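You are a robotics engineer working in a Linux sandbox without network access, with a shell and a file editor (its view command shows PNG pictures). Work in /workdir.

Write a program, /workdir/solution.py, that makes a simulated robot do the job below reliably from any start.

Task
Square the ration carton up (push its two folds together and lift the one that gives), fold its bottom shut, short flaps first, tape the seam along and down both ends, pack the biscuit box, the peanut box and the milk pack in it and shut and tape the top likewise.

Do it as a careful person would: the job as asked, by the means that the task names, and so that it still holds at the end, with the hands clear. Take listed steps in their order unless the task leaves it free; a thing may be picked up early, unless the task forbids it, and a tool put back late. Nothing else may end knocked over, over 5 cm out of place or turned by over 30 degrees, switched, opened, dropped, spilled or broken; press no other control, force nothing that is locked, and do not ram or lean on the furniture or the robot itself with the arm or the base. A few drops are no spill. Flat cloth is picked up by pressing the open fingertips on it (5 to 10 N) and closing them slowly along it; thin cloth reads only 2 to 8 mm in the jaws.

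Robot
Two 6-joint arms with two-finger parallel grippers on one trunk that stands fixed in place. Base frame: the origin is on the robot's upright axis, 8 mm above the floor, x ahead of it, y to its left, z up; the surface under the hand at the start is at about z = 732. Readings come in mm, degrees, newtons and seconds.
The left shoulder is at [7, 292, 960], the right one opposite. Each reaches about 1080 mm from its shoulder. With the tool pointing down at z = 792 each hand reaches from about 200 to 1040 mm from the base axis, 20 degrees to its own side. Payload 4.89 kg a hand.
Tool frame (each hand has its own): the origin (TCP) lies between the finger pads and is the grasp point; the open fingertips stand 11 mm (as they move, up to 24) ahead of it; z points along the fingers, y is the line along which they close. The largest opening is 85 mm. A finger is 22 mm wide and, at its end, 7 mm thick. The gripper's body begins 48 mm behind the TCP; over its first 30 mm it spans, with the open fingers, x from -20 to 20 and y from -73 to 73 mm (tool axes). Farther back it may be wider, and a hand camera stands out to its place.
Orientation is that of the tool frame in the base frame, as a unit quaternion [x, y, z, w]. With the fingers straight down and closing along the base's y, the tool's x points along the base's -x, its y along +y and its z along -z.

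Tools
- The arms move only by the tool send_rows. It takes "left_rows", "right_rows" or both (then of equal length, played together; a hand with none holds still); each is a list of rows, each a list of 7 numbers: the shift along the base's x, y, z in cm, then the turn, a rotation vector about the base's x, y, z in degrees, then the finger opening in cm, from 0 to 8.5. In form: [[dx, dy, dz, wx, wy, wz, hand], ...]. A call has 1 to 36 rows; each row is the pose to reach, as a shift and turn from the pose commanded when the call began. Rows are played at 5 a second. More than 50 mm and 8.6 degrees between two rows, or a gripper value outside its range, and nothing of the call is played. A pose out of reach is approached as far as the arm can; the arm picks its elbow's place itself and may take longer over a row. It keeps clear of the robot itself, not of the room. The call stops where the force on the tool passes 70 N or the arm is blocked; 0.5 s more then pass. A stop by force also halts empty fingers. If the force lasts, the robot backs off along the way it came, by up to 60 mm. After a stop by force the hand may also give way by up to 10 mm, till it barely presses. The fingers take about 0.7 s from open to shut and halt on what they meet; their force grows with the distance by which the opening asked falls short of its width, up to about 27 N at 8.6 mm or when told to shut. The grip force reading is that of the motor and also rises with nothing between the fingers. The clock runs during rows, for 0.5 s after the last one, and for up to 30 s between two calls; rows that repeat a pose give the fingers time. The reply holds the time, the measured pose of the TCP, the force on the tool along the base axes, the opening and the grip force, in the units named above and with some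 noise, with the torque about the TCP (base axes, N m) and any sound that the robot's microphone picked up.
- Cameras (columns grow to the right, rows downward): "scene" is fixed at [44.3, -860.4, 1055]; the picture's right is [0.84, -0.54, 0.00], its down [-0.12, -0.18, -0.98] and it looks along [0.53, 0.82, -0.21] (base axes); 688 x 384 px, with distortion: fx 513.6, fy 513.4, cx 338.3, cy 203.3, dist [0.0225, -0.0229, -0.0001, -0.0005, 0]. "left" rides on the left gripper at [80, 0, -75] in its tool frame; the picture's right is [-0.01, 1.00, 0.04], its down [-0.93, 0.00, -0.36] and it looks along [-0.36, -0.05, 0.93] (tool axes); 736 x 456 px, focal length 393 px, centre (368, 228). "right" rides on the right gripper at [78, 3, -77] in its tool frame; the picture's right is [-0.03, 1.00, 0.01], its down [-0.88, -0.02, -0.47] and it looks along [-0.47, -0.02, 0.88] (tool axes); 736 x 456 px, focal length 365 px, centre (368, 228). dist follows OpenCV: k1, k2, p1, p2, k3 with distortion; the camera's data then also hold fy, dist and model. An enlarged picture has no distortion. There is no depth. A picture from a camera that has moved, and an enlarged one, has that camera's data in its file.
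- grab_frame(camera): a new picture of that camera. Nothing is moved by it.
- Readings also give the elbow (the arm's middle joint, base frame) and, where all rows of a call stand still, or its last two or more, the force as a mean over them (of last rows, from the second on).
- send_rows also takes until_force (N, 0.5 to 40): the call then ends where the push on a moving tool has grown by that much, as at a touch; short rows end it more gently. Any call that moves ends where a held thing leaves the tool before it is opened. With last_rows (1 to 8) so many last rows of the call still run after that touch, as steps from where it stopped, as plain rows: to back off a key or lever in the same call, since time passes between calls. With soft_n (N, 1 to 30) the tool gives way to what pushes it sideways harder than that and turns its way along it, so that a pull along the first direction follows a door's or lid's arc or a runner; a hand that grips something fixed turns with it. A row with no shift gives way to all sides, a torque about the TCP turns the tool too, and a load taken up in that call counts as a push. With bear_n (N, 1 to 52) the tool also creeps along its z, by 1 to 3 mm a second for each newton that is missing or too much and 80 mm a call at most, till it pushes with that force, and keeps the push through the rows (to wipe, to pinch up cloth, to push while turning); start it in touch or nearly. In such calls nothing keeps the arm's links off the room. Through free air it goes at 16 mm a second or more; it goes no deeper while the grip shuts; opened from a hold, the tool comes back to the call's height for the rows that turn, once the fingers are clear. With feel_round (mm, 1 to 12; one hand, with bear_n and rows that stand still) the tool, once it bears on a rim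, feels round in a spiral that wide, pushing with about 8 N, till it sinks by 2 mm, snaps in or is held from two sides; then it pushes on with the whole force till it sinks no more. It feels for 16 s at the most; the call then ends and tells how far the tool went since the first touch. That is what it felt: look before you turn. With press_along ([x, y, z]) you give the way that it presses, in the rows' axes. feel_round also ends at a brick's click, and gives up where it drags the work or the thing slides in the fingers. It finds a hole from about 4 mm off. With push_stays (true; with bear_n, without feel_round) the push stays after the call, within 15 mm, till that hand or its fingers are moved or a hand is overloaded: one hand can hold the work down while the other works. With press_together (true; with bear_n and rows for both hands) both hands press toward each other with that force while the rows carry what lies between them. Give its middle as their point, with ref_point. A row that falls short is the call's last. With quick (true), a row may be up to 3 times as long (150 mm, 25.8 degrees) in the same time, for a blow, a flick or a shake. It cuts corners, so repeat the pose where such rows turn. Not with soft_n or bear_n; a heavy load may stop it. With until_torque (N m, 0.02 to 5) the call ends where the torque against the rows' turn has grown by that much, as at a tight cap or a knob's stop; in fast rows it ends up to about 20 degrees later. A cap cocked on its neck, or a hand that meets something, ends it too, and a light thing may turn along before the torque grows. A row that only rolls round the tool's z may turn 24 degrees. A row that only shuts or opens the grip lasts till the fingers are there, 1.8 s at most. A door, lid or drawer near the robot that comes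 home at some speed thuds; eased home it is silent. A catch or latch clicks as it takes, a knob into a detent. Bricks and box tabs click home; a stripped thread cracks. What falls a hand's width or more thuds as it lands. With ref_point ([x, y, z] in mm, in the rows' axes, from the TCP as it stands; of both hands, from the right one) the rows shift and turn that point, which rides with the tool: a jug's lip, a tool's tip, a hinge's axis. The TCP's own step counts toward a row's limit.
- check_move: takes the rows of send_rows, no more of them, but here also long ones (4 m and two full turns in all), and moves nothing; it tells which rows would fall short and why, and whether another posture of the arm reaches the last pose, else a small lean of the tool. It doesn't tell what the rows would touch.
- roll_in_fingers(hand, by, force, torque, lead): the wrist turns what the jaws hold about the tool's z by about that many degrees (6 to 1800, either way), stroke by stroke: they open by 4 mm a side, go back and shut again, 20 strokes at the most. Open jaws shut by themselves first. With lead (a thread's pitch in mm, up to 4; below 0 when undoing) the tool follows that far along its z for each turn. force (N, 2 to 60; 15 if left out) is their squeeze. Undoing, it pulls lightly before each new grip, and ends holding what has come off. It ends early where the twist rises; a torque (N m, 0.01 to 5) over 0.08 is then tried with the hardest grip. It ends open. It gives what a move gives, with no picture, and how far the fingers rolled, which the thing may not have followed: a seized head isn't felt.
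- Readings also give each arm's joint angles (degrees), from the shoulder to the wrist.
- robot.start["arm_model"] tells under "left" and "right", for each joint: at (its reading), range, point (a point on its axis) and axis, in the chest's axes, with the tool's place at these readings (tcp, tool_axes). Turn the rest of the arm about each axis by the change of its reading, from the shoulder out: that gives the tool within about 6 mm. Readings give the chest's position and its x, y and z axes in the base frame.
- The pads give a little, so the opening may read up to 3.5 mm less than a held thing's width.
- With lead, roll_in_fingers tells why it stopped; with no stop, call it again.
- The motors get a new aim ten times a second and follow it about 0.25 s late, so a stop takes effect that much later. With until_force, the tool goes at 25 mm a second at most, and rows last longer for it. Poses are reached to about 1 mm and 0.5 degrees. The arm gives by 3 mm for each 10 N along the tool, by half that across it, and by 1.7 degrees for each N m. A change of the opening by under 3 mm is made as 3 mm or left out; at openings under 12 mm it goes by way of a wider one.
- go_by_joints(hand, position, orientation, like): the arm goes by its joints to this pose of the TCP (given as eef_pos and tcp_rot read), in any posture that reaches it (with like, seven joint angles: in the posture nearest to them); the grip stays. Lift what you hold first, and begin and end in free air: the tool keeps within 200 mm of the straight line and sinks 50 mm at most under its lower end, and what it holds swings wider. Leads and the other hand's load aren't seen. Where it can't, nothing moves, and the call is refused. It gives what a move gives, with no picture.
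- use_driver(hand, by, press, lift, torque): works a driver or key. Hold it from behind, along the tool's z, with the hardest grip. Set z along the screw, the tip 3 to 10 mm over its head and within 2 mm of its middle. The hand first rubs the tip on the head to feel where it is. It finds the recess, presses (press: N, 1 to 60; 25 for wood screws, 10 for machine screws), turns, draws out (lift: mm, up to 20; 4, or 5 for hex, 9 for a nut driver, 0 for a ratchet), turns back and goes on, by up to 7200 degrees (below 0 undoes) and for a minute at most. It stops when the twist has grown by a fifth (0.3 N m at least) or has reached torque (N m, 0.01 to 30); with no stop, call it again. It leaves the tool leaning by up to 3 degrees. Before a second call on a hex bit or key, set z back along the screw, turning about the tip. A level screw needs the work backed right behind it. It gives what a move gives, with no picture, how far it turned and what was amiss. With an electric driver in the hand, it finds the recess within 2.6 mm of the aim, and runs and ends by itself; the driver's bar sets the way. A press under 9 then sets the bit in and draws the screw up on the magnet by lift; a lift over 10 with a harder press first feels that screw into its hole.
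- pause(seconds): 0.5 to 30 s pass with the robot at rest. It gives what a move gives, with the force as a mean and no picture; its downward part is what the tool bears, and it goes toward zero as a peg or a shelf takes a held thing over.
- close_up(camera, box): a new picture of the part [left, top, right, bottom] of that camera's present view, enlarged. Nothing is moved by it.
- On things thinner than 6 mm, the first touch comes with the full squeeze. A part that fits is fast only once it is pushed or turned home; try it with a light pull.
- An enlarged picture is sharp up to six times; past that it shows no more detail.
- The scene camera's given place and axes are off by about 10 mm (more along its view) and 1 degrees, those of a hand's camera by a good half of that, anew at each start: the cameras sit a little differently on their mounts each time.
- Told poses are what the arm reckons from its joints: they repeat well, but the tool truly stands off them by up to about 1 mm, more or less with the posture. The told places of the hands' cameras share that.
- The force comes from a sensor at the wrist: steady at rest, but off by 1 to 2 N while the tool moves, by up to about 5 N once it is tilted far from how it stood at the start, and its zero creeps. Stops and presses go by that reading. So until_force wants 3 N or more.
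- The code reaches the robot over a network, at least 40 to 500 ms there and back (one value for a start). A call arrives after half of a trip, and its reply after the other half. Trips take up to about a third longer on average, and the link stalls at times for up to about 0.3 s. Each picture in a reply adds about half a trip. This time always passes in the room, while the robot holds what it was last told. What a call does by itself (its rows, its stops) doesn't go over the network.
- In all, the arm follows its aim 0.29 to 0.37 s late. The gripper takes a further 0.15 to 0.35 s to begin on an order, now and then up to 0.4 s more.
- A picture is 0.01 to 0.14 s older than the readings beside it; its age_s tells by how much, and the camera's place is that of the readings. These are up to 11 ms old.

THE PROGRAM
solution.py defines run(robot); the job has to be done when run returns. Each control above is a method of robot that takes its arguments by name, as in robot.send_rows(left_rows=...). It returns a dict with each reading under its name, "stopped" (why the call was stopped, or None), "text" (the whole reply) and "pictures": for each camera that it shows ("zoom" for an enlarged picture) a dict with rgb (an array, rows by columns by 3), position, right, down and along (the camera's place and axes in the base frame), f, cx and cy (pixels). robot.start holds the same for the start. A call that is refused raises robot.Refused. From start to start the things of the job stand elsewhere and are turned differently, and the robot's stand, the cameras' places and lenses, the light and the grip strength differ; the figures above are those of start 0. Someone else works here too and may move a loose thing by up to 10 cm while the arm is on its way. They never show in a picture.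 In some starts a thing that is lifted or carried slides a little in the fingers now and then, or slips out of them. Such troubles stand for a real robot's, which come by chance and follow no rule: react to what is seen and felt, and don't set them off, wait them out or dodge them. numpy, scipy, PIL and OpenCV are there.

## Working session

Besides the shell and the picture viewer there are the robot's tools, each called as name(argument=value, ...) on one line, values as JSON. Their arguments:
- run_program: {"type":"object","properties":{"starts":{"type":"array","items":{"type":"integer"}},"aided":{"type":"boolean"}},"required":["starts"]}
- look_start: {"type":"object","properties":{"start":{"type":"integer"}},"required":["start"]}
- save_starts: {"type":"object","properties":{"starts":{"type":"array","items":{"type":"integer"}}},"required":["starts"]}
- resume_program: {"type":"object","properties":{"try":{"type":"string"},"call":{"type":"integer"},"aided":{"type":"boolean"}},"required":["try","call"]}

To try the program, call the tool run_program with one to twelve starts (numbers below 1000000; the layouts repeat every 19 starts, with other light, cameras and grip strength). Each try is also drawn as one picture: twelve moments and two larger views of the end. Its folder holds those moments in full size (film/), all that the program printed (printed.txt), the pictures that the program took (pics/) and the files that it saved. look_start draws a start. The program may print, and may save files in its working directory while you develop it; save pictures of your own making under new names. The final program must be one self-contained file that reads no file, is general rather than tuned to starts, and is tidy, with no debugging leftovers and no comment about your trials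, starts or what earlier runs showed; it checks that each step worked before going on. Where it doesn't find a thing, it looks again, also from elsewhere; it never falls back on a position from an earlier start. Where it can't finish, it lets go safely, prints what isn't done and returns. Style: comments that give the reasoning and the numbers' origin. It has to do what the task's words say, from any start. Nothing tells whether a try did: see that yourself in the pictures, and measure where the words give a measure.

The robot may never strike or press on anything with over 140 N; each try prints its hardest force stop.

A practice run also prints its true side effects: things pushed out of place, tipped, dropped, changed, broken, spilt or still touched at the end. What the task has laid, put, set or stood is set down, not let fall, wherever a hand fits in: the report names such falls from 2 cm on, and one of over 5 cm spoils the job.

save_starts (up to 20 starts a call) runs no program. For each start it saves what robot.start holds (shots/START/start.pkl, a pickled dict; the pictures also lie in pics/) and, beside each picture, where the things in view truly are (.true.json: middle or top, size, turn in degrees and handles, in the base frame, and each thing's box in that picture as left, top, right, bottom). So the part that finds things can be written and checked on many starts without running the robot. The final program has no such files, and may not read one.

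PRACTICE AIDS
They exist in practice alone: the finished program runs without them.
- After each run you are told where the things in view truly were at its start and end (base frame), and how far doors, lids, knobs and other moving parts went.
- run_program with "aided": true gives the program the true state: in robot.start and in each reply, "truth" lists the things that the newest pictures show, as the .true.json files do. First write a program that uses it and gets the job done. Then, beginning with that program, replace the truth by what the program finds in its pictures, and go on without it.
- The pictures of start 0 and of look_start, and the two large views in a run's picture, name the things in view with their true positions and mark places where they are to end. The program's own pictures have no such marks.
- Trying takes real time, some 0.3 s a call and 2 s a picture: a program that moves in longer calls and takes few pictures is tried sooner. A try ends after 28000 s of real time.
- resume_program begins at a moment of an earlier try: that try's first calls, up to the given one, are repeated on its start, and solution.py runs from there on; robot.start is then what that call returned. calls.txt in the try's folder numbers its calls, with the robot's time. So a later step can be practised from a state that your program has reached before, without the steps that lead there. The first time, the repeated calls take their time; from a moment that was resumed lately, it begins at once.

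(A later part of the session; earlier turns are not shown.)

View /workdir/dev/all_scene.png

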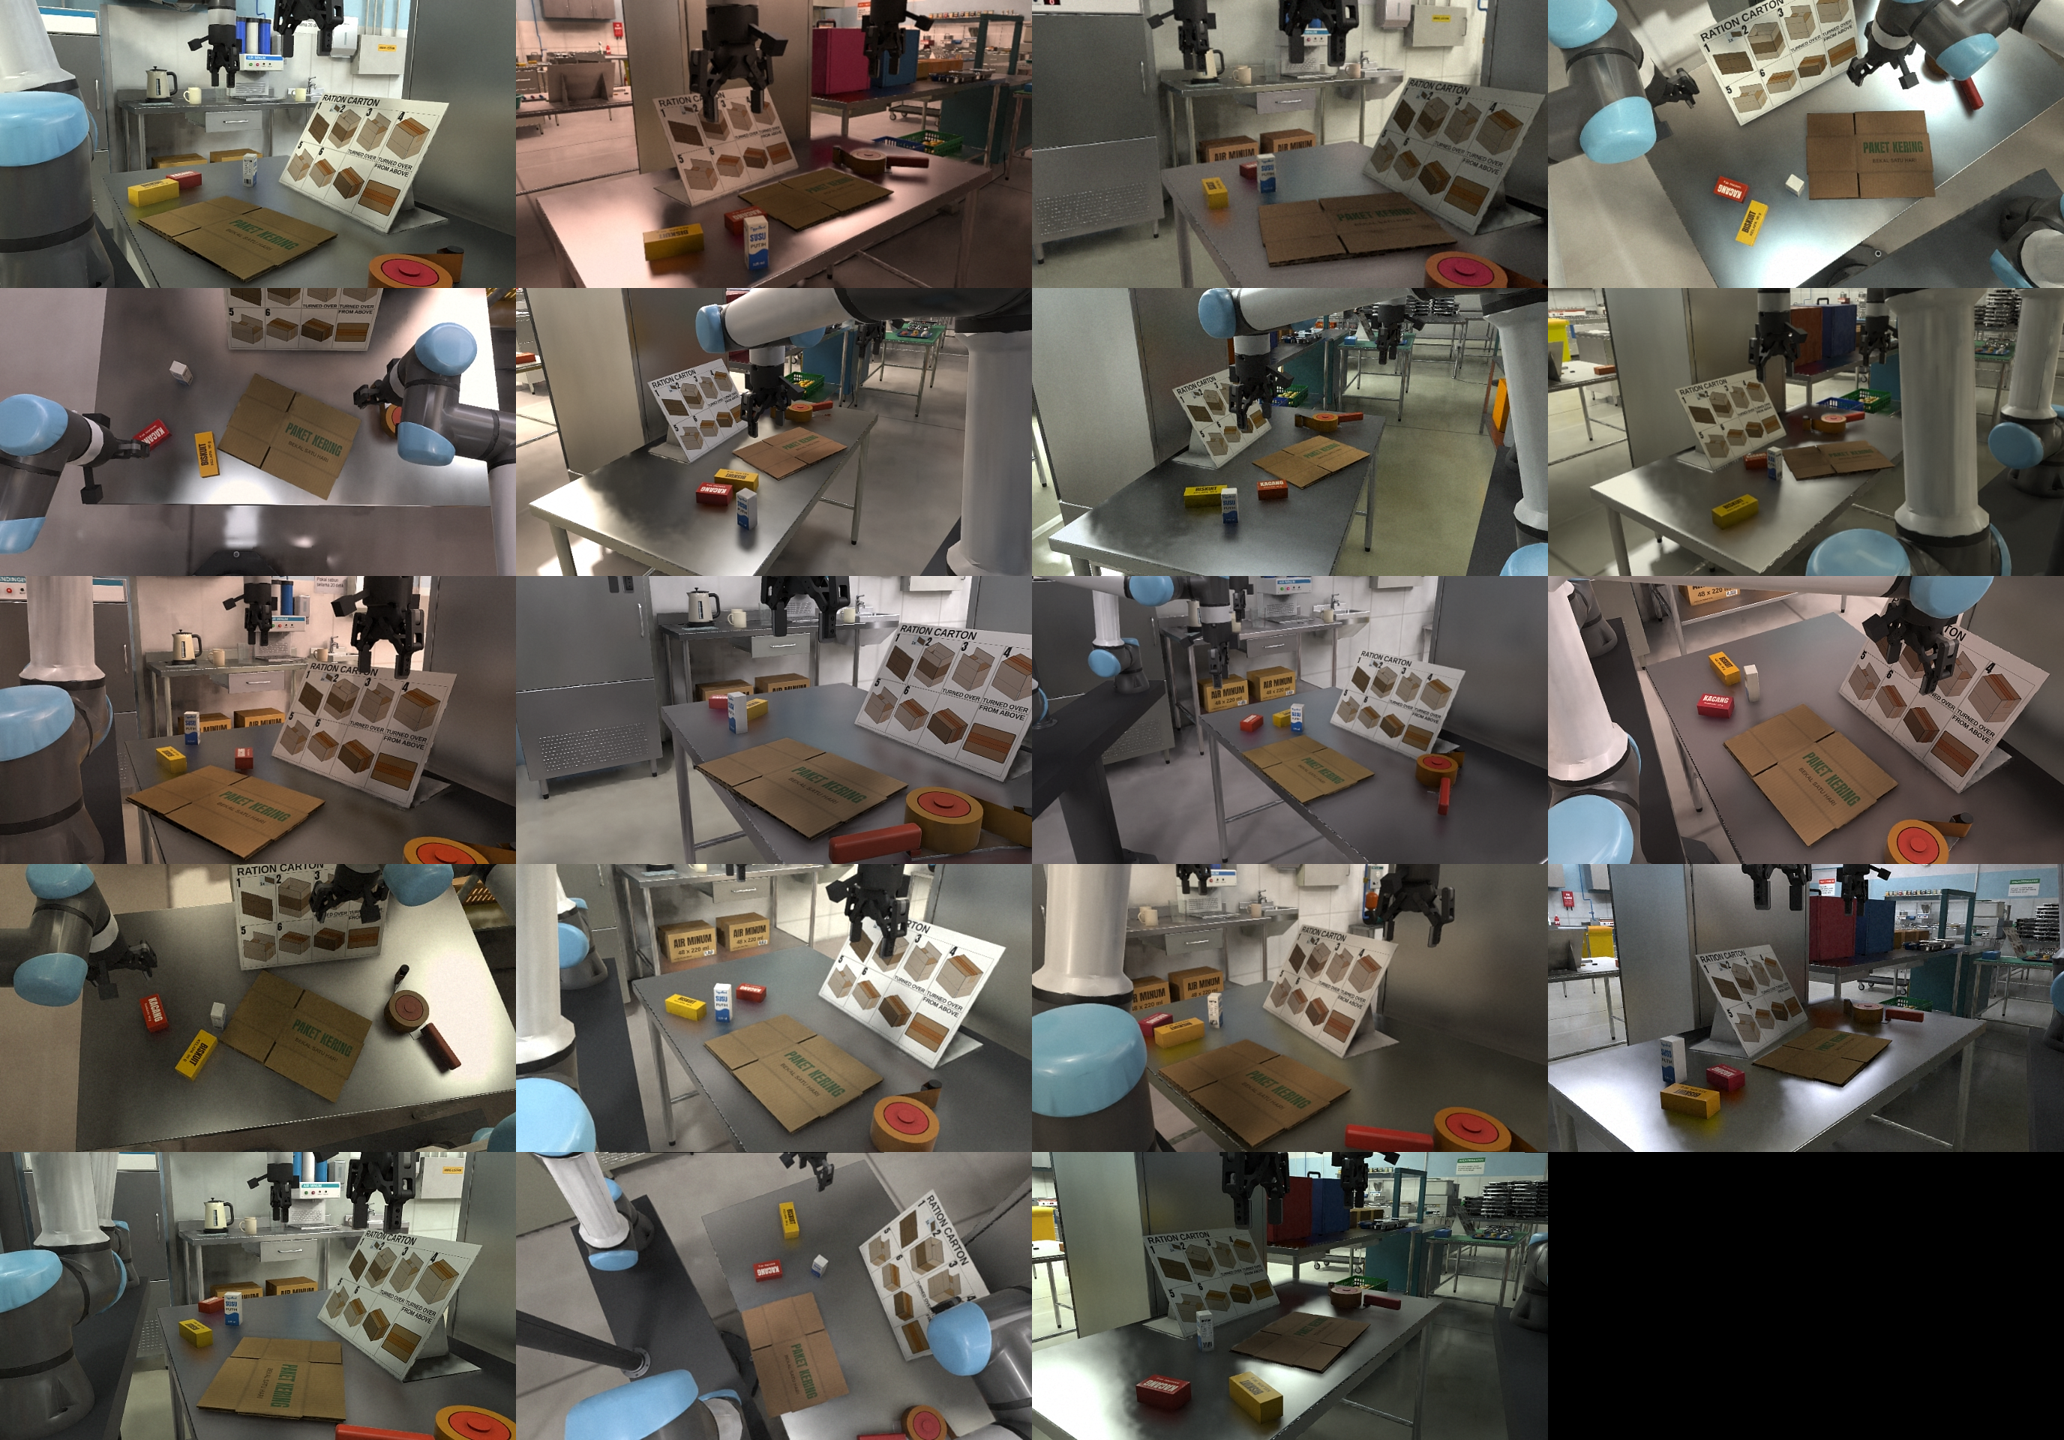

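```bash
cd /workdir && cat > solution.py <<'EOF'
import numpy as np
from scipy.spatial.transform import Rotation as R, Slerp
def run(robot):
    st={'r':robot.start}
    cmd={h:[np.array(robot.start[h+'_eef_pos'],float),R.from_quat(robot.start[h+'_tcp_rot'])] for h in ('left','right')}
    def move(h,p,rot,w=8.5):
        p0,r0=cmd[h]
        d=np.array(p)-p0; rv=(rot*r0.inv()).as_rotvec(degrees=True)
        n=int(max(np.linalg.norm(d)/40,np.linalg.norm(rv)/8))+1
        rows=[list(d*i/n/10)+list(rv*i/n)+[w] for i in range(1,n+1)]
        r=robot.send_rows(**{h+'_rows':rows})
        cmd[h]=[np.array(p,float),rot]
        print(r['text'], list(r['pictures']))
        print([k for k in r])
    r=robot.close_up(camera='scene',box=[365,115,610,315])
    print(r['text'])
    r=robot.close_up(camera='scene',box=[400,125,510,215])
    r=robot.close_up(camera='scene',box=[480,135,590,225])
    r=robot.close_up(camera='scene',box=[370,180,480,275])
    r=robot.close_up(camera='scene',box=[440,205,560,305])
    D=R.from_quat([0,1,0,0])
    move('right',[450,-621,950],D)
    robot.grab_frame(camera='right')
    move('right',[540,-590,870],D)
    robot.grab_frame(camera='right')
    move('right',[540,-640,850],R.from_euler('x',45,degrees=True)*R.from_euler('z',90,degrees=True)*D)
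    robot.grab_frame(camera='right')
    robot.grab_frame(camera='scene')
    move('right',[540,-590,900],D)
    move('right',[540,-520,850],R.from_euler('x',-45,degrees=True)*R.from_euler('z',-90,degrees=True)*D)
    robot.grab_frame(camera='right')
    robot.grab_frame(camera='scene')
    move('right',[330,-240,1000],D)
    r=robot.grab_frame(camera='right')
    print(r.get('truth'))
EOF
```

```text
(no output)
```

run_program(starts=[0], aided=true)

```text
start 0: the program ran to its end; ended at 20 s after 18 calls; force stops 0; side effects: none; picture: runs/002_start0/film.png
truly, at the start (base frame, mm): ration carton middle [402.0, -167.0, 733.0], turned -79.0 degrees; biscuit box middle [342.0, 41.0, 752.0], turned 13.0 degrees; ration carton inside top [353.0, -176.0, 805.0], turned -79.0 degrees; peanut box middle [453.0, 114.0, 749.0], turned 12.0 degrees; milk pack middle [620.0, 25.0, 777.0], turned 42.0 degrees; ration carton left top flap middle [481.0, -116.0, 740.0], turned to 0.0 degrees (shut 90.0, open 0.0); ration carton right wall middle [435.0, -339.0, 736.0], turned to 2.0 degrees (shut 90.0, open 0.0); ration carton back wall middle [429.0, -304.0, 742.0], turned to 178.0 degrees (shut 90.0, open 0.0); ration carton right top flap middle [521.0, -322.0, 736.0], turned to -0.0 degrees (shut 90.0, open 0.0); ration carton back top flap middle [518.0, -287.0, 742.0], turned to 0.0 degrees (shut 90.0, open 0.0); ration carton front top flap middle [492.0, -149.0, 733.0], turned to 0.0 degrees (shut 90.0, open 0.0); ration carton right bottom flap middle [350.0, -355.0, 736.0], turned to -0.0 degrees (shut 90.0, open 0.0); ration carton back bottom flap middle [339.0, -321.0, 742.0], turned to 0.0 degrees (shut 90.0, open 0.0);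 ration carton left wall middle [396.0, -132.0, 740.0], turned to 2.0 degrees (shut 90.0, open 0.0); red tape gun middle [468.0, -621.0, 760.0], turned 32.0 degrees; leaflet middle [784.0, -217.0, 864.0], turned -95.0 degrees
truly, at the end (base frame, mm): ration carton middle [402.0, -167.0, 733.0], turned -79.0 degrees; biscuit box middle [342.0, 41.0, 752.0], turned 13.0 degrees; ration carton inside top [353.0, -176.0, 805.0], turned -79.0 degrees; peanut box middle [453.0, 114.0, 749.0], turned 12.0 degrees; milk pack middle [620.0, 25.0, 777.0], turned 42.0 degrees; ration carton back bottom flap middle [339.0, -321.0, 742.0], turned to 0.0 degrees (shut 90.0, open 0.0); ration carton front bottom flap middle [313.0, -184.0, 733.0], turned to 0.0 degrees (shut 90.0, open 0.0); ration carton left bottom flap middle [310.0, -149.0, 740.0], turned to 0.0 degrees (shut 90.0, open 0.0); ration carton back wall middle [429.0, -304.0, 742.0], turned to 178.0 degrees (shut 90.0, open 0.0); ration carton right bottom flap middle [350.0, -355.0, 736.0], turned to -0.0 degrees (shut 90.0, open 0.0); ration carton left wall middle [396.0, -132.0, 740.0], turned to 2.0 degrees (shut 90.0, open 0.0); ration carton right wall middle [435.0, -339.0, 736.0], turned to 2.0 degrees (shut 90.0, open 0.0); ration carton back top flap middle [518.0, -287.0, 742.0], turned to 0.0 degrees (shut 90.0, open 0.0); ration carton front top flap middle [492.0, -149.0, 733.0], turned to 0.0 degrees (shut 90.0, open 0.0); ration carton left top flap middle [481.0, -116.0, 740.0], turned to 0.0 degrees (shut 90.0, open 0.0); ration carton right top flap middle [521.0, -322.0, 736.0], turned to -0.0 degrees (shut 90.0, open 0.0)
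truly, parts that move: ration carton left top flap turns from 90 (shut) to 0 (open) degrees: 0 at the start, 0 to 0 on the way, 0 at the end; ration carton right wall turns from 90 (shut) to 0 (open) degrees: 2 at the start, 2 to 2 on the way, 2 at the end; ration carton back wall turns from 90 (shut) to 0 (open) degrees: 178 at the start, 178 to 178 on the way, 178 at the end; ration carton right top flap turns from 90 (shut) to 0 (open) degrees: -0 at the start, -0 to -0 on the way, -0 at the end; ration carton back top flap turns from 90 (shut) to 0 (open) degrees: 0 at the start, 0 to 0 on the way, 0 at the end; ration carton front top flap turns from 90 (shut) to 0 (open) degrees: 0 at the start, 0 to 0 on the way, 0 at the end; ration carton right bottom flap turns from 90 (shut) to 0 (open) degrees: -0 at the start, -0 to -0 on the way, -0 at the end; ration carton back bottom flap turns from 90 (shut) to 0 (open) degrees: 0 at the start, 0 to 0 on the way, 0 at the end
39.0, 31.0, 91.0], 'yaw': 42.0, 'tilt': 0, 'foot_top_z': [731.0, 822.0]}, {'name': 'ration carton back bottom flap', 'centre': [339.0, -321.0, 742.0], 'handles': [[319.0, -360.0, 742.0]], 'moves': 'turns', 'axis': [0.19, -0.98, 0.0], 'pivot': [374.0, -315.0, 742.0], 'now': 0.0, 'shut_open': [90.0, 0.0]}, {'name': 'ration carton front bottom flap', 'centre': [313.0, -184.0, 733.0], 'handles': [[279.0, -156.0, 733.0]], 'moves': 'turns', 'axis': [-0.19, 0.98, 0.0], 'pivot': [348.0, -177.0, 733.0], 'now': 0.0, 'shut_open': [90.0, 0.0]}, {'name': 'ration carton left bottom flap', 'centre': [310.0, -149.0, 740.0], 'handles': [[287.0, -176.0, 740.0]], 'moves': 'turns', 'axis': [0.19, -0.98, 0.03], 'pivot': [345.0, -142.0, 740.0], 'now': 0.0, 'shut_open': [90.0, 0.0]}, {'name': 'ration carton back wall',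 'centre': [429.0, -304.0, 742.0], 'moves': 'turns', 'axis': [-0.98, -0.19, 0.0], 'pivot': [449.0, -407.0, 740.0], 'now': 178.0, 'shut_open': [90.0, 0.0]}, {'name': 'ration carton right bottom flap', 'centre': [350.0, -355.0, 736.0], 'handles': [[319.0, -338.0, 735.0]], 'moves': 'turns', 'axis': [-0.19, 0.98, -0.03], 'pivot': [385.0, -348.0, 736.0], 'now': -0.0, 'shut_open': [90.0, 0.0]}, {'name': 'ration carton left wall', 'centre': [396.0, -132.0, 740.0], 'moves': 'turns', 'axis': [-0.98, -0.19, 0.0], 'pivot': [409.0, -201.0, 740.0], 'now': 2.0, 'shut_open': [90.0, 0.0]}, {'name': 'ration carton right wall', 'centre': [435.0, -339.0, 736.0], 'moves': 'turns', 'axis': [-0.98, -0.19, 0.0], 'pivot': [422.0, -270.0, 735.0], 'now': 2.0, 'shut_open': [90.0, 0.0]}, {'name': 'ration carton back top flap', 'centre': [518.0, -287.0, 742.0], 'handles': [[545.0, -281.0, 742.0]], 'moves': 'turns', 'axis': [-0.19, 0.98, 0.0], 'pivot': [483.0, -293.0, 742.0], 'now': 0.0, 'shut_open': [90.0, 0.0]}, {'name': 'ration carton front top flap', 'centre': [492.0, -149.0, 733.0], 'handles': [[519.0, -144.0, 733.0]], 'moves': 'turns', 'axis': [0.19, -0.98, 0.0], 'pivot': [457.0, -156.0, 733.0], 'now': 0.0, 'shut_open': [90.0, 0.0]}, {'name': 'ration carton left top flap', 'centre': [481.0, -116.0, 740.0], 'handles': [[508.0, -110.0, 740.0]], 'moves': 'turns', 'axis': [-0.19, 0.98, -0.03], 'pivot': [446.0, -122.0, 740.0], 'now': 0.0, 'shut_open': [90.0, 0.0]}, {'name': 'ration carton right top flap', 'centre': [521.0, -322.0, 736.0], 'handles': [[548.0, -317.0, 736.0]], 'moves': 'turns', 'axis': [0.19, -0.98, 0.03], 'pivot': [486.0, -329.0, 736.0], 'now': -0.0, 'shut_open': [90.0, 0.0]}]
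```

```bash
cd /workdir; ls runs runs/002_start0 runs/002_start0/*/; cat runs/002_start0/calls.txt; head -c 2500 runs/002_start0/printed.txt
```

```text
runs:
002_start0

runs/002_start0:
calls.txt
film
film.png
pics
printed.txt
solution.py

runs/002_start0/film/:
00_0s.png
01_0s.png
02_5s.png
03_5s.png
04_9s.png
05_9s.png
06_16s.png
07_16s.png
08_16s.png
09_16s.png
10_20s.png
11_20s.png

runs/002_start0/pics/:
000_left.json
000_left.png
000_right.json
000_right.png
000_scene.json
000_scene.png
001_zoom.json
001_zoom.png
002_zoom.json
002_zoom.png
003_zoom.json
003_zoom.png
004_zoom.json
004_zoom.png
005_zoom.json
005_zoom.png
007_right.json
007_right.png
010_right.json
010_right.png
012_right.json
012_right.png
013_scene.json
013_scene.png
017_right.json
017_right.png
018_scene.json
018_scene.png
020_right.json
020_right.png
1 0.1 s close_up
2 0.3 s close_up
3 0.5 s close_up
4 0.7 s close_up
5 0.8 s close_up
6 3.3 s send_rows
7 3.4 s grab_frame
8 5.0 s send_rows
9 5.2 s grab_frame
10 8.6 s send_rows
11 8.7 s grab_frame
12 8.9 s grab_frame
13 12.6 s send_rows
14 15.9 s send_rows
15 16.0 s grab_frame
16 16.2 s grab_frame
17 19.6 s send_rows
18 19.7 s grab_frame
1.91 times; it has an f, cx and cy of its own
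clock: 3.3
left_eef_pos: [556.4, 69.4, 1024.7]
left_tcp_rot: [-0.001, 1.0, 0.0, 0.0]
left_ft_force: [0.3, -0.1, -0.3]
left_ft_torque: [0.02, 0.04, -0.01]
left_gripper_width: 85.2
left_gripper_force: 0.1
left_joint angles: [22.5, 15.6, 0.0, 89.6, 105.2, 90.0, 22.6]
left_elbow: [163.0, 370.0, 1369.0]
right_eef_pos: [449.7, -622.0, 950.0]
right_tcp_rot: [-0.001, 1.0, 0.002, 0.0]
right_ft_force: [0.5, 0.0, 0.4]
right_ft_torque: [0.01, 0.05, 0.02]
right_gripper_width: 85.2
right_gripper_force: 0.1
right_joint angles: [-45.3, -3.2, 0.0, 122.5, 119.2, 89.8, -45.3]
right_elbow: [48.1, -398.2, 1384.0]
right joints allow a turn about the tool's z of: [220.0, -130.0]
chest position: [-0.1, 0.1, 960.1]
chest axes: [[1.0, 0.0, 0.0], [0.0, 1.0, 0.0], [0.0, 0.0, 1.0]] []
['stopped', 'text', 'clock', 'left_eef_pos', 'left_tcp_rot', 'left_ft_force', 'left_ft_torque', 'left_gripper_width', 'left_gripper_force', 'left_joint angles', 'left_elbow', 'right_eef_pos', 'right_tcp_rot', 'right_ft_force', 'right_ft_torque', 'right_gripper_width', 'right_gripper_force', 'right_joint angles', 'right_elbow', "right joints allow a turn about the tool's z of", 'chest position', 'chest axes', 'truth', 'pictures']
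clock: 5.0
left_eef_pos: [556.4, 69.5, 1024.6]
left_tcp_rot: [-0.001, 1.0, 0.0, 0.0]
left_ft_force: [0.3, -0.6, 0.4]
left_ft_torque: [0.1, 0.04, 0.0]
left_gripper_width: 85.2
left_gripper_force: 0.1
left_joint angles: [22.5, 15.6, 0.0, 89.6, 105.2, 90.0, 22.6]
left_elbow: [163.0, 370.0, 1369.0]
right_eef_pos: [539.6, -590.3, 870.0]
right_tcp_rot: [-0.001, 1.0, 0.0, -0.001]
right_ft_force: [0.4, -0.3, 0.2]
right_ft_torque: [0.03, 0.03, 0.02]
right_gripper_width: 85.2
right_gripper_force: 0.0
right_joint angles: [-34.8, 13.5, 0.0, 118.3, 131.6, 90.0, -34.9]
right_elbow: [144.9, -471.0, 1372.9]
right joints allow a turn about the tool's z of: [210.0, -140.0]
chest position: [0.0, 0.2, 960.1]
chest axes: [[1.0, 0.0001, -0.0001], [-0.0001, 1.0, 0.0], [0.0001, 0.0, 1.0]] []
['stopped', 'text', 'clock', 'left_eef_pos', 'left_tcp_rot', 'left_ft_force', 'left_ft_torque', 'left_gripper_width', 'left_gripper_force', 'left_joint angles', 'left_elbow', 'right_eef_pos', 'right_tcp_rot', 'right_ft_force', 'right_ft_torque', 'right_gripper_width', 'right_gripper_force', 'right_joint angles', 'right_elbow', "right joints allow a turn about the tool's z of", 'chest position', 'chest axes', 'truth', 'pictures']
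clock: 8.6
left_eef_pos: [556.4, 69.4, 102
```

View /workdir/runs/002_start0/film.png

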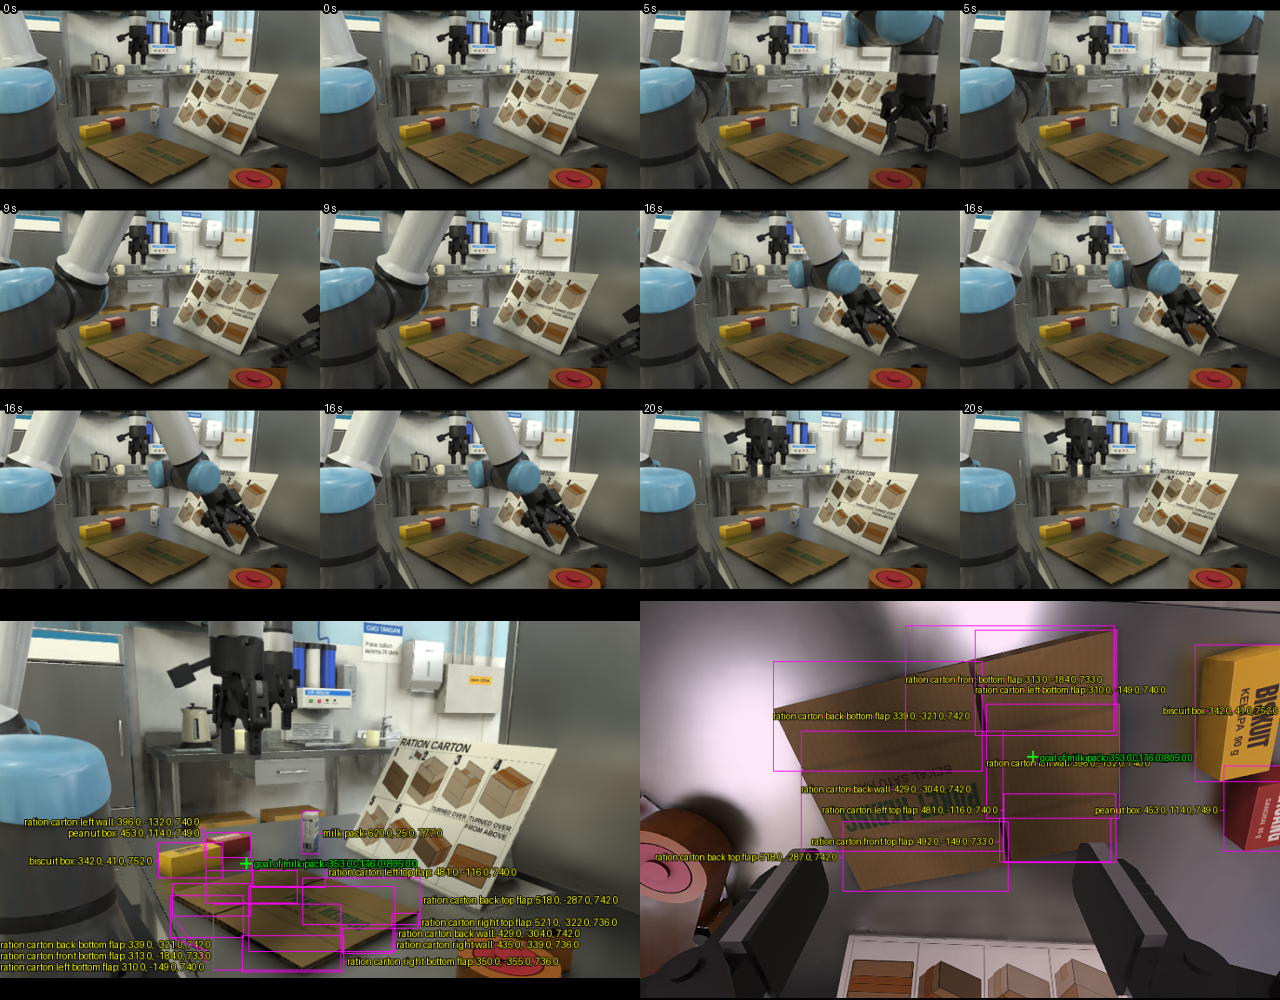

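```bash
cd /workdir && cat > dev/mont.py <<'EOF'
#!/usr/bin/env python3
"""mont.py out cols width files..."""
import sys
from PIL import Image, ImageDraw
out,cols,w=sys.argv[1],int(sys.argv[2]),int(sys.argv[3])
fs=sys.argv[4:]
ims=[Image.open(f).convert('RGB') for f in fs]
ims=[im.resize((w,int(im.height*w/im.width)),Image.LANCZOS) for im in ims]
h=max(im.height for im in ims)
rows=(len(ims)+cols-1)//cols
W=Image.new('RGB',(w*cols,h*rows))
for i,im in enumerate(ims):
    ImageDraw.Draw(im).text((3,3),fs[i].split('/')[-1][:-4],fill=(255,255,0))
    W.paste(im,((i%cols)*w,(i//cols)*h))
W.save(out)
EOF
chmod +x dev/mont.py; P=runs/002_start0/pics; dev/mont.py dev/m.png 2 700 $P/00[2-5]_zoom.png; dev/mont.py dev/m2.png 2 736 $P/007_right.png $P/010_right.png $P/012_right.png $P/017_right.png
```

```text
(no output)
```

View /workdir/dev/m.png

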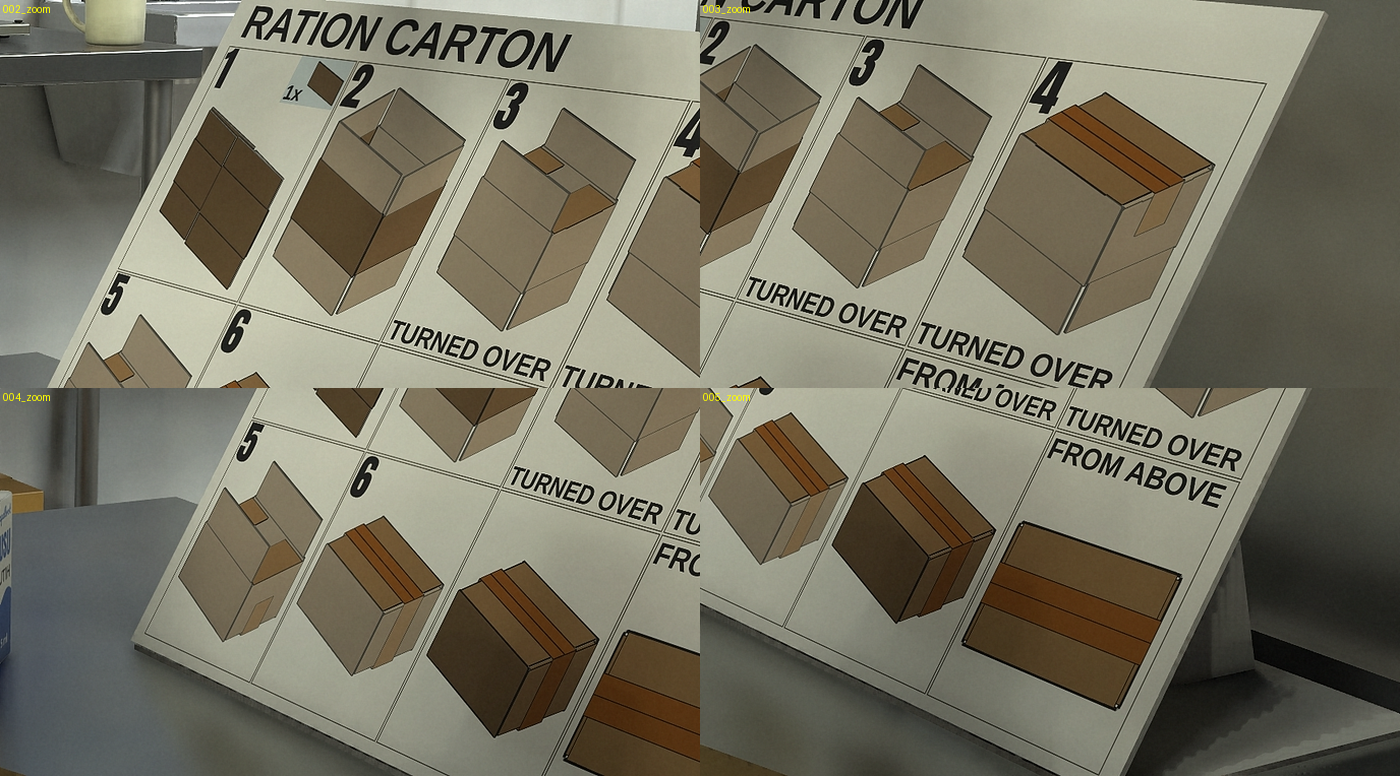

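View /workdir/dev/m2.png

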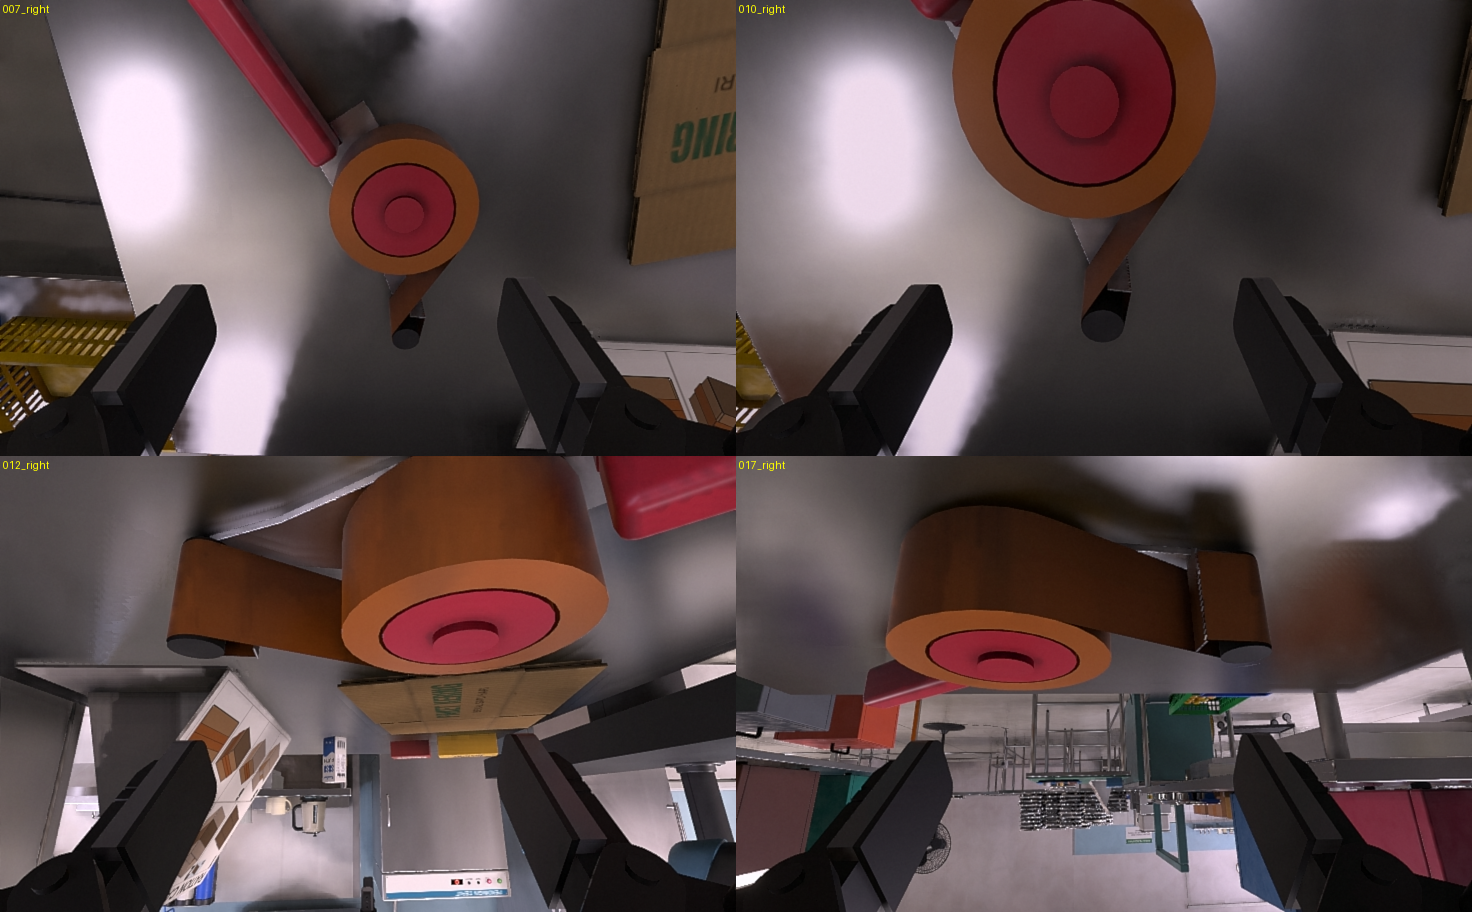

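```bash
cd /workdir; ls; python3 - <<'EOF'
import ast,numpy as np
t=open('runs/002_start0/printed.txt').read().strip().split('\n')[-1]
T=ast.literal_eval(t)
c=[x for x in T if x['name']=='ration carton'][0]
a=np.radians(c['yaw']); u=np.array([np.cos(a),np.sin(a),0]); v=np.array([-np.sin(a),np.cos(a),0]); w=np.array([0,0,1.])
M=np.array([u,v,w]); o=np.array(c['centre'])
for x in T:
    if x['name'].startswith('ration'):
        print(x['name'],{k:(np.round(M@(np.array(x[k]).ravel()-o),0).tolist()) for k in ('centre','top','pivot','handles') if k in x}, np.round(M@np.array(x['axis']),2) if 'axis' in x else '')
EOF
python3 -c "import mujoco" ; python3 -c "import matplotlib; print(matplotlib.__version__)"; python3 -c "import cv2,scipy,numpy;print(cv2.__version__,scipy.__version__,numpy.__version__)"; which gcc g++ cc
```

```text
dev
pics
runs
shots
solution.py
start0
ration carton {'centre': [0.0, 0.0, 0.0]} 
ration carton inside {'top': [-1.0, -50.0, 72.0]} 
ration carton back bottom flap {'centre': [139.0, -91.0, 9.0], 'pivot': [140.0, -56.0, 9.0], 'handles': [174.0, -118.0, 9.0]} [ 1. -0.  0.]
ration carton front bottom flap {'centre': [-0.0, -91.0, 0.0], 'pivot': [-0.0, -55.0, 0.0], 'handles': [-34.0, -119.0, 0.0]} [-1.  0.  0.]
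ration carton left bottom flap {'centre': [-35.0, -87.0, 7.0], 'pivot': [-35.0, -51.0, 7.0], 'handles': [-13.0, -115.0, 7.0]} [ 1.   -0.    0.03]
ration carton back wall {'centre': [140.0, 0.0, 9.0], 'pivot': [245.0, 0.0, 7.0]} [-0. -1.  0.]
ration carton right bottom flap {'centre': [175.0, -87.0, 3.0], 'pivot': [174.0, -51.0, 3.0], 'handles': [152.0, -114.0, 2.0]} [-1.    0.   -0.03]
ration carton left wall {'centre': [-36.0, 1.0, 7.0], 'pivot': [35.0, 0.0, 7.0]} [-0. -1.  0.]
ration carton right wall {'centre': [175.0, -0.0, 3.0], 'pivot': [105.0, -0.0, 2.0]} [-0. -1.  0.]
ration carton back top flap {'centre': [140.0, 91.0, 9.0], 'pivot': [139.0, 55.0, 9.0], 'handles': [139.0, 119.0, 9.0]} [-1.  0.  0.]
ration carton front top flap {'centre': [-0.0, 92.0, 0.0], 'pivot': [-0.0, 56.0, 0.0], 'handles': [-0.0, 119.0, 0.0]} [ 1. -0.  0.]
ration carton left top flap {'centre': [-35.0, 87.0, 7.0], 'pivot': [-36.0, 52.0, 7.0], 'handles': [-36.0, 115.0, 7.0]} [-1.    0.   -0.03]
ration carton right top flap {'centre': [175.0, 87.0, 3.0], 'pivot': [175.0, 52.0, 3.0], 'handles': [175.0, 115.0, 3.0]} [ 1.   -0.    0.03]
4.12.0 1.16.1 2.3.5Traceback (most recent call last):
  File "<string>", line 1, in <module>
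    import matplotlib; print(matplotlib.__version__)
    ^^^^^^^^^^^^^^^^^
ModuleNotFoundError: No module named 'matplotlib'
which: no gcc in (/usr/local/sbin:/usr/local/bin:/usr/sbin:/usr/bin:/sbin:/bin)
which: no g++ in (/usr/local/sbin:/usr/local/bin:/usr/sbin:/usr/bin:/sbin:/bin)
which: no cc in (/usr/local/sbin:/usr/local/bin:/usr/sbin:/usr/bin:/sbin:/bin)
```

```bash
cd /workdir && python3 -c "import mujoco; print(mujoco.__version__)"; cat > dev/lib0.py <<'EOF'
import numpy as np, pickle, time
from scipy.spatial.transform import Rotation as R
Z=np.array([0,0,1.])
def unit(v):
    v=np.asarray(v,float); return v/np.linalg.norm(v)
def rot_zx(z,x):
    z=unit(z); x=np.asarray(x,float); x=unit(x-z*(x@z)); return R.from_matrix(np.array([x,np.cross(z,x),z]).T)
def rot_zy(z,y):
    z=unit(z); y=np.asarray(y,float); y=unit(y-z*(y@z)); return R.from_matrix(np.array([np.cross(y,z),y,z]).T)
def about(ax,deg): return R.from_rotvec(unit(ax)*deg,degrees=True)
def cosd(a): return np.cos(np.radians(a))
def sind(a): return np.sin(np.radians(a))
DOWN=R.from_quat([0,1,0,0])
def f1(v): return np.round(np.asarray(v,float),1).tolist()
class Bot:
    def __init__(s,robot):
        s.r=robot; s.last=robot.start; s.n=0; s.T={}; s.log=[]
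        s.cmd={h:[s.pos(h),s.rot(h),min(85,s.last[h+'_gripper_width'])] for h in('left','right')}
        for h in s.cmd:
            if s.last[h+'_gripper_force']>8: s.cmd[h][2]=0
        s.take(robot.start,count=False)
    def take(s,r,count=True):
        s.n+=count
        if 'left_eef_pos' in r: s.last=r
        for t in r.get('truth') or []: s.T[t['name'].replace('ration carton ','')]=dict(t,n=s.n)
        s.log.append({k:v for k,v in r.items() if k not in('pictures',)})
        return r
    def save(s): pickle.dump(s.log,open('log.pkl','wb'))
    def pos(s,h): return np.array(s.last[h+'_eef_pos'],float)
    def rot(s,h): return R.from_quat(s.last[h+'_tcp_rot'])
    def F(s,h): return np.array(s.last[h+'_ft_force'],float)
    def pic(s,c): return s.take(s.r.grab_frame(camera=c))['pictures'][c]
    def zoom(s,c,box): return s.take(s.r.close_up(camera=c,box=[int(b) for b in box]))['pictures']['zoom']
    def pause(s,t): return s.take(s.r.pause(seconds=t))
    def sync(s,h): s.cmd[h][0]=s.pos(h); s.cmd[h][1]=s.rot(h)
    def go(s,left=None,right=None,v=200,w=38,hold=0,**kw):
        """left/right: list of (pos,rot,width) (None entries keep); equal length if both"""
        W={h:(x if isinstance(x,list) else [x]) for h,x in(('left',left),('right',right)) if x is not None}
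        cur={h:list(s.cmd[h]) for h in W}; path={h:[] for h in W}
        for i in range(max(len(x) for x in W.values())):
            n=1; tg={}
            for h in W:
                q=list(W[h][min(i,len(W[h])-1)])+[None]*3
                tg[h]=[cur[h][k] if q[k] is None else q[k] for k in range(3)]
                tg[h][0]=np.array(tg[h][0],float)
                n=max(n,int(np.ceil(np.linalg.norm(tg[h][0]-cur[h][0])/(v/5)-1e-6)),int(np.ceil(np.degrees((tg[h][1]*cur[h][1].inv()).magnitude())/(w/5)-1e-6)))
            for h in W:
                rv=(tg[h][1]*cur[h][1].inv()).as_rotvec()
                for k in range(1,n+1):
                    path[h].append([cur[h][0]+(tg[h][0]-cur[h][0])*k/n,R.from_rotvec(rv*k/n)*cur[h][1],tg[h][2]])
                cur[h]=tg[h]
        for h in W: path[h]+=[path[h][-1]]*hold
        N=len(next(iter(path.values())))
        for a in range(0,N,36):
            rows={h+'_rows':[[*map(float,(p-s.cmd[h][0])/10),*map(float,(r*s.cmd[h][1].inv()).as_rotvec(degrees=True)),g/10] for p,r,g in path[h][a:a+36]] for h in W}
            r=s.take(s.r.send_rows(**rows,**kw))
            for h in W: s.cmd[h]=list(path[h][min(a+35,N-1)])
            extra=[l for l in r['text'].split('\n') if not l.startswith(('clock','left_','right_','chest','left joints','right joints'))]
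            if extra: print('   call',s.n,extra)
            if r['stopped']:
                for h in W: s.sync(h)
                return r
            for h in W:
                e=np.linalg.norm(s.pos(h)-s.cmd[h][0]); ea=np.degrees((s.rot(h)*s.cmd[h][1].inv()).magnitude())
                if e>15 or ea>8:
                    print('   call',s.n,h,'OFF by',round(e),round(ea)); s.sync(h)
        return r
    def ang(s):
        g=lambda n:('%d%s'%(s.T[n]['now'],'' if s.T[n]['n']==s.n else '?')) if n in s.T else '-'
        c=s.T.get('ration carton',{})
        return 'W '+g('right wall')+' B(l,r,f,b) '+' '.join(g(x+' bottom flap') for x in('left','right','front','back'))+' T '+' '.join(g(x+' top flap') for x in('left','right','front','back'))+' C %s y%s t%s'%([int(x) for x in c.get('centre',[])],c.get('yaw'),c.get('tilt'))
    def say(s,tag=''):
        print(s.n,tag,'t%.0f'%s.last['clock'],'FL',f1(s.F('left')),'FR',f1(s.F('right')),s.ang())
def tip(p,rot,w=0,d=24): return (np.asarray(p,float)-rot.apply([0,0,d]),rot,w)
EOF
cat > dev/e1.py <<'EOF'
def run(robot):
    t0=time.time()
    b=Bot(robot)
    c=b.T['ration carton']; a=c['yaw']; u=np.array([cosd(a),sind(a),0]); v=np.cross(Z,u)
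    o=np.array(c['centre']); o[2]=c['foot_top_z'][0]
    P=lambda x,y,z:o+x*u+y*v+z*Z
    # closed tip length by touch
    rR=rot_zx(-Z,u); rL=rot_zx(-Z*cosd(30)+u*sind(30),-u)
    b.go(left=tip(P(-125,0,150),rL),right=tip(P(275,0,150),rR))
    b.go(left=tip(P(-125,0,30),rL),right=tip(P(275,0,20),rR))
    b.go(right=tip(P(275,0,-10),rR),v=15,until_force=4); print('touch R',b.pos('right')[2]-o[2],b.F('right'),b.last['right_gripper_width'])
    b.go(right=tip(P(275,0,20),rR)); b.sync('right')
    b.go(left=tip(P(-125,0,-10),rL),v=15,until_force=4); print('touch L',b.pos('left')[2]-o[2],b.F('left'))
    b.go(left=tip(P(-125,0,20),rL)); b.sync('left')
    rL=rot_zx(-Z*cosd(8)+u*sind(8),-u)
    b.go(left=tip(P(-122,0,2.5),rL),right=tip(P(265,0,2),rR),v=50)
    b.pic('scene'); b.say('start')
    b.go(left=tip(P(-117,0,2.5),rL),right=tip(P(259,0,2),rR),v=20); b.say()
    b.go(right=tip(P(245,0,2),rR),v=10,until_force=8); b.say('touch'); print((b.pos('right')-o)@u,(b.pos('left')-o)@u)
    r0=(b.pos('right')-o)@u-105-11
    for th in (4,8,14,22,32,45,60,75):
        b.go(right=tip(P(105+11+r0*cosd(th)-1,0,r0*sind(th)-4),rR),v=40); b.say('th %d'%th)
        if th in(14,45,75): b.pic('scene')
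    b.save(); print('real',time.time()-t0)
EOF
cat dev/lib0.py dev/e1.py > solution.py
```

```text
3.10.0
```

run_program(starts=[0], aided=true)

```text
start 0: the program ran to its end; ended at 29 s after 21 calls; force stops 2, the hardest at 79 N; side effects: wj carton right is still touched; wj carton left is still touched; picture: runs/003_start0/film.png
truly, at the start (base frame, mm): ration carton middle [402.0, -167.0, 733.0], turned -79.0 degrees; biscuit box middle [342.0, 41.0, 752.0], turned 13.0 degrees; ration carton inside top [353.0, -176.0, 805.0], turned -79.0 degrees; peanut box middle [453.0, 114.0, 749.0], turned 12.0 degrees; milk pack middle [620.0, 25.0, 777.0], turned 42.0 degrees; ration carton left top flap middle [481.0, -116.0, 740.0], turned to 0.0 degrees (shut 90.0, open 0.0); ration carton right wall middle [435.0, -339.0, 736.0], turned to 2.0 degrees (shut 90.0, open 0.0); ration carton back wall middle [429.0, -304.0, 742.0], turned to 178.0 degrees (shut 90.0, open 0.0); ration carton right top flap middle [521.0, -322.0, 736.0], turned to -0.0 degrees (shut 90.0, open 0.0); ration carton back top flap middle [518.0, -287.0, 742.0], turned to 0.0 degrees (shut 90.0, open 0.0); ration carton front top flap middle [492.0, -149.0, 733.0], turned to 0.0 degrees (shut 90.0, open 0.0); ration carton right bottom flap middle [350.0, -355.0, 736.0], turned to -0.0 degrees (shut 90.0, open 0.0); ration carton back bottom flap middle [339.0, -321.0, 742.0], turned to 0.0 degrees (shut 90.0, open 0.0); ration carton left wall middle [396.0, -132.0, 740.0], turned to 2.0 degrees (shut 90.0, open 0.0); red tape gun middle [468.0, -621.0, 760.0], turned 32.0 degrees; leaflet middle [784.0, -217.0, 864.0], turned -95.0 degrees
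truly, at the end (base frame, mm): ration carton middle [395.0, -124.0, 773.0], turned -78.0 degrees; biscuit box middle [342.0, 41.0, 752.0], turned 13.0 degrees; ration carton inside top [341.0, -107.0, 839.0], turned -78.0 degrees; peanut box middle [453.0, 114.0, 749.0], turned 12.0 degrees; milk pack middle [620.0, 25.0, 777.0], turned 42.0 degrees; ration carton left wall middle [388.0, -90.0, 766.0], turned to 2.0 degrees (shut 90.0, open 0.0); ration carton right wall middle [428.0, -281.0, 842.0], turned to 2.0 degrees (shut 90.0, open 0.0); ration carton left bottom flap middle [302.0, -108.0, 766.0], turned to 0.0 degrees (shut 90.0, open 0.0); ration carton left top flap middle [474.0, -72.0, 766.0], turned to 0.0 degrees (shut 90.0, open 0.0); ration carton back wall middle [421.0, -247.0, 834.0], turned to 178.0 degrees (shut 90.0, open 0.0); ration carton right bottom flap middle [343.0, -299.0, 842.0], turned to -0.0 degrees (shut 90.0, open 0.0); ration carton right top flap middle [514.0, -263.0, 842.0], turned to -0.0 degrees (shut 90.0, open 0.0); ration carton front bottom flap middle [306.0, -143.0, 773.0], turned to -0.0 degrees (shut 90.0, open 0.0); ration carton front top flap middle [485.0, -105.0, 773.0], turned to -0.0 degrees (shut 90.0, open 0.0); ration carton back bottom flap middle [332.0, -266.0, 834.0], turned to 0.0 degrees (shut 90.0, open 0.0); ration carton back top flap middle [511.0, -228.0, 834.0], turned to 0.0 degrees (shut 90.0, open 0.0)
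truly, parts that move: ration carton left top flap turns from 90 (shut) to 0 (open) degrees: 0 at the start, 0 to 0 on the way, 0 at the end; ration carton right wall turns from 90 (shut) to 0 (open) degrees: 2 at the start, 2 to 2 on the way, 2 at the end; ration carton back wall turns from 90 (shut) to 0 (open) degrees: 178 at the start, 178 to 178 on the way, 178 at the end; ration carton right top flap turns from 90 (shut) to 0 (open) degrees: -0 at the start, -0 to -0 on the way, -0 at the end; ration carton back top flap turns from 90 (shut) to 0 (open) degrees: 0 at the start, 0 to 0 on the way, 0 at the end; ration carton front top flap turns from 90 (shut) to 0 (open) degrees: 0 at the start, 0 to 0 on the way, -0 at the end; ration carton right bottom flap turns from 90 (shut) to 0 (open) degrees: -0 at the start, -0 to -0 on the way, -0 at the end; ration carton back bottom flap turns from 90 (shut) to 0 (open) degrees: 0 at the start, 0 to 0 on the way, 0 at the end
   call 3 ["stopped in row 9 (right hand): the force on the tool changed by as much as was asked; the commanded pose now lies on the row's line, as far along as the tool got"]
touch R 24.200000000000045 [ 0.1 -0.1  0.7] 0.0
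   call 5 ["stopped in row 11 (left hand): the force on the tool changed by as much as was asked; the commanded pose now lies on the row's line, as far along as the tool got"]
touch L 27.0 [-1.5 -1.6  1.3]
8 start t14 FL [-0.4, -1.0, 0.5] FR [0.3, -0.4, 0.4] W 2 B(l,r,f,b) 0 0 0 0 T 0 0 0 0 C [402, -167, 733] y-79.0 t0
9  t15 FL [-0.5, 0.1, 0.1] FR [0.2, -0.4, -0.5] W 2 B(l,r,f,b) 0 0 0 0 T 0 0 0 0 C [402, -167, 733] y-79.0 t0
   call 10 ["stopped in row 7 (right hand): the force on the tool changed by as much as was asked; the commanded pose now lies on the row's line, as far along as the tool got"]
10 touch t17 FL [-0.9, 0.2, -0.2] FR [0.4, -0.3, -0.2] W 2 B(l,r,f,b) 0 0 0 0 T 0 0 0 0 C [402, -164, 733] y-79.0 t0
252.46053231436176 -121.92754255142123
11 th 4 t18 FL [-1.8, 1.8, -0.2] FR [1.1, -2.9, -0.3] W 2 B(l,r,f,b) 0 0 0 0 T 0 0 0 0 C [401, -163, 734] y-79.0 t0
12 th 8 t19 FL [-1.4, 2.9, 0.2] FR [1.5, -4.4, -1.4] W 2 B(l,r,f,b) 0 0 0 0 T 0 0 0 0 C [401, -163, 737] y-79.0 t2
13 th 14 t21 FL [-2.2, 5.1, 0.8] FR [1.7, -7.0, -0.3] W 2 B(l,r,f,b) 0 0 0 0 T 0 0 0 0 C [401, -162, 741] y-79.0 t4
15 th 22 t22 FL [-2.8, 10.0, 1.0] FR [2.6, -13.2, 1.1] W 2 B(l,r,f,b) 0 0 0 0 T 0 0 0 0 C [401, -160, 747] y-79.0 t8
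16 th 32 t24 FL [-3.9, 18.4, 3.3] FR [4.5, -24.0, 3.4] W 2 B(l,r,f,b) 0 0 0 0 T 0 0 0 0 C [400, -156, 754] y-79.0 t11
   call 17 right OFF by 16 2
17 th 45 t25 FL [-7.2, 36.6, 7.6] FR [8.1, -44.9, 11.9] W 2 B(l,r,f,b) 0 0 0 0 T 0 0 0 0 C [399, -149, 762] y-79.0 t16
   call 19 ['stops so far: 1, the hardest at 79 N', 'stopped in row 4 (right hand): the force on the tool passed its limit at 79 N (the readings are from after the stop); the commanded pose is now the measured one']
19 th 60 t27 FL [-1.1, 2.9, 0.8] FR [1.1, -3.8, 1.3] W 2 B(l,r,f,b) 0 0 0 0 T 0 0 0 0 C [398, -142, 765] y-79.0 t18
   call 20 ['stops so far: 2, the hardest at 79 N', 'stopped in row 8 (right hand): the force on the tool passed its limit at 79 N (the readings are from after the stop); the commanded pose is now the measured one']
20 th 75 t29 FL [-1.2, 3.2, 0.3] FR [0.3, -3.3, 1.0] W 2 B(l,r,f,b) 0 0 0 0 T 0 0 0 0 C [395, -124, 773] y-78.0 t22
real 48.567482471466064
```

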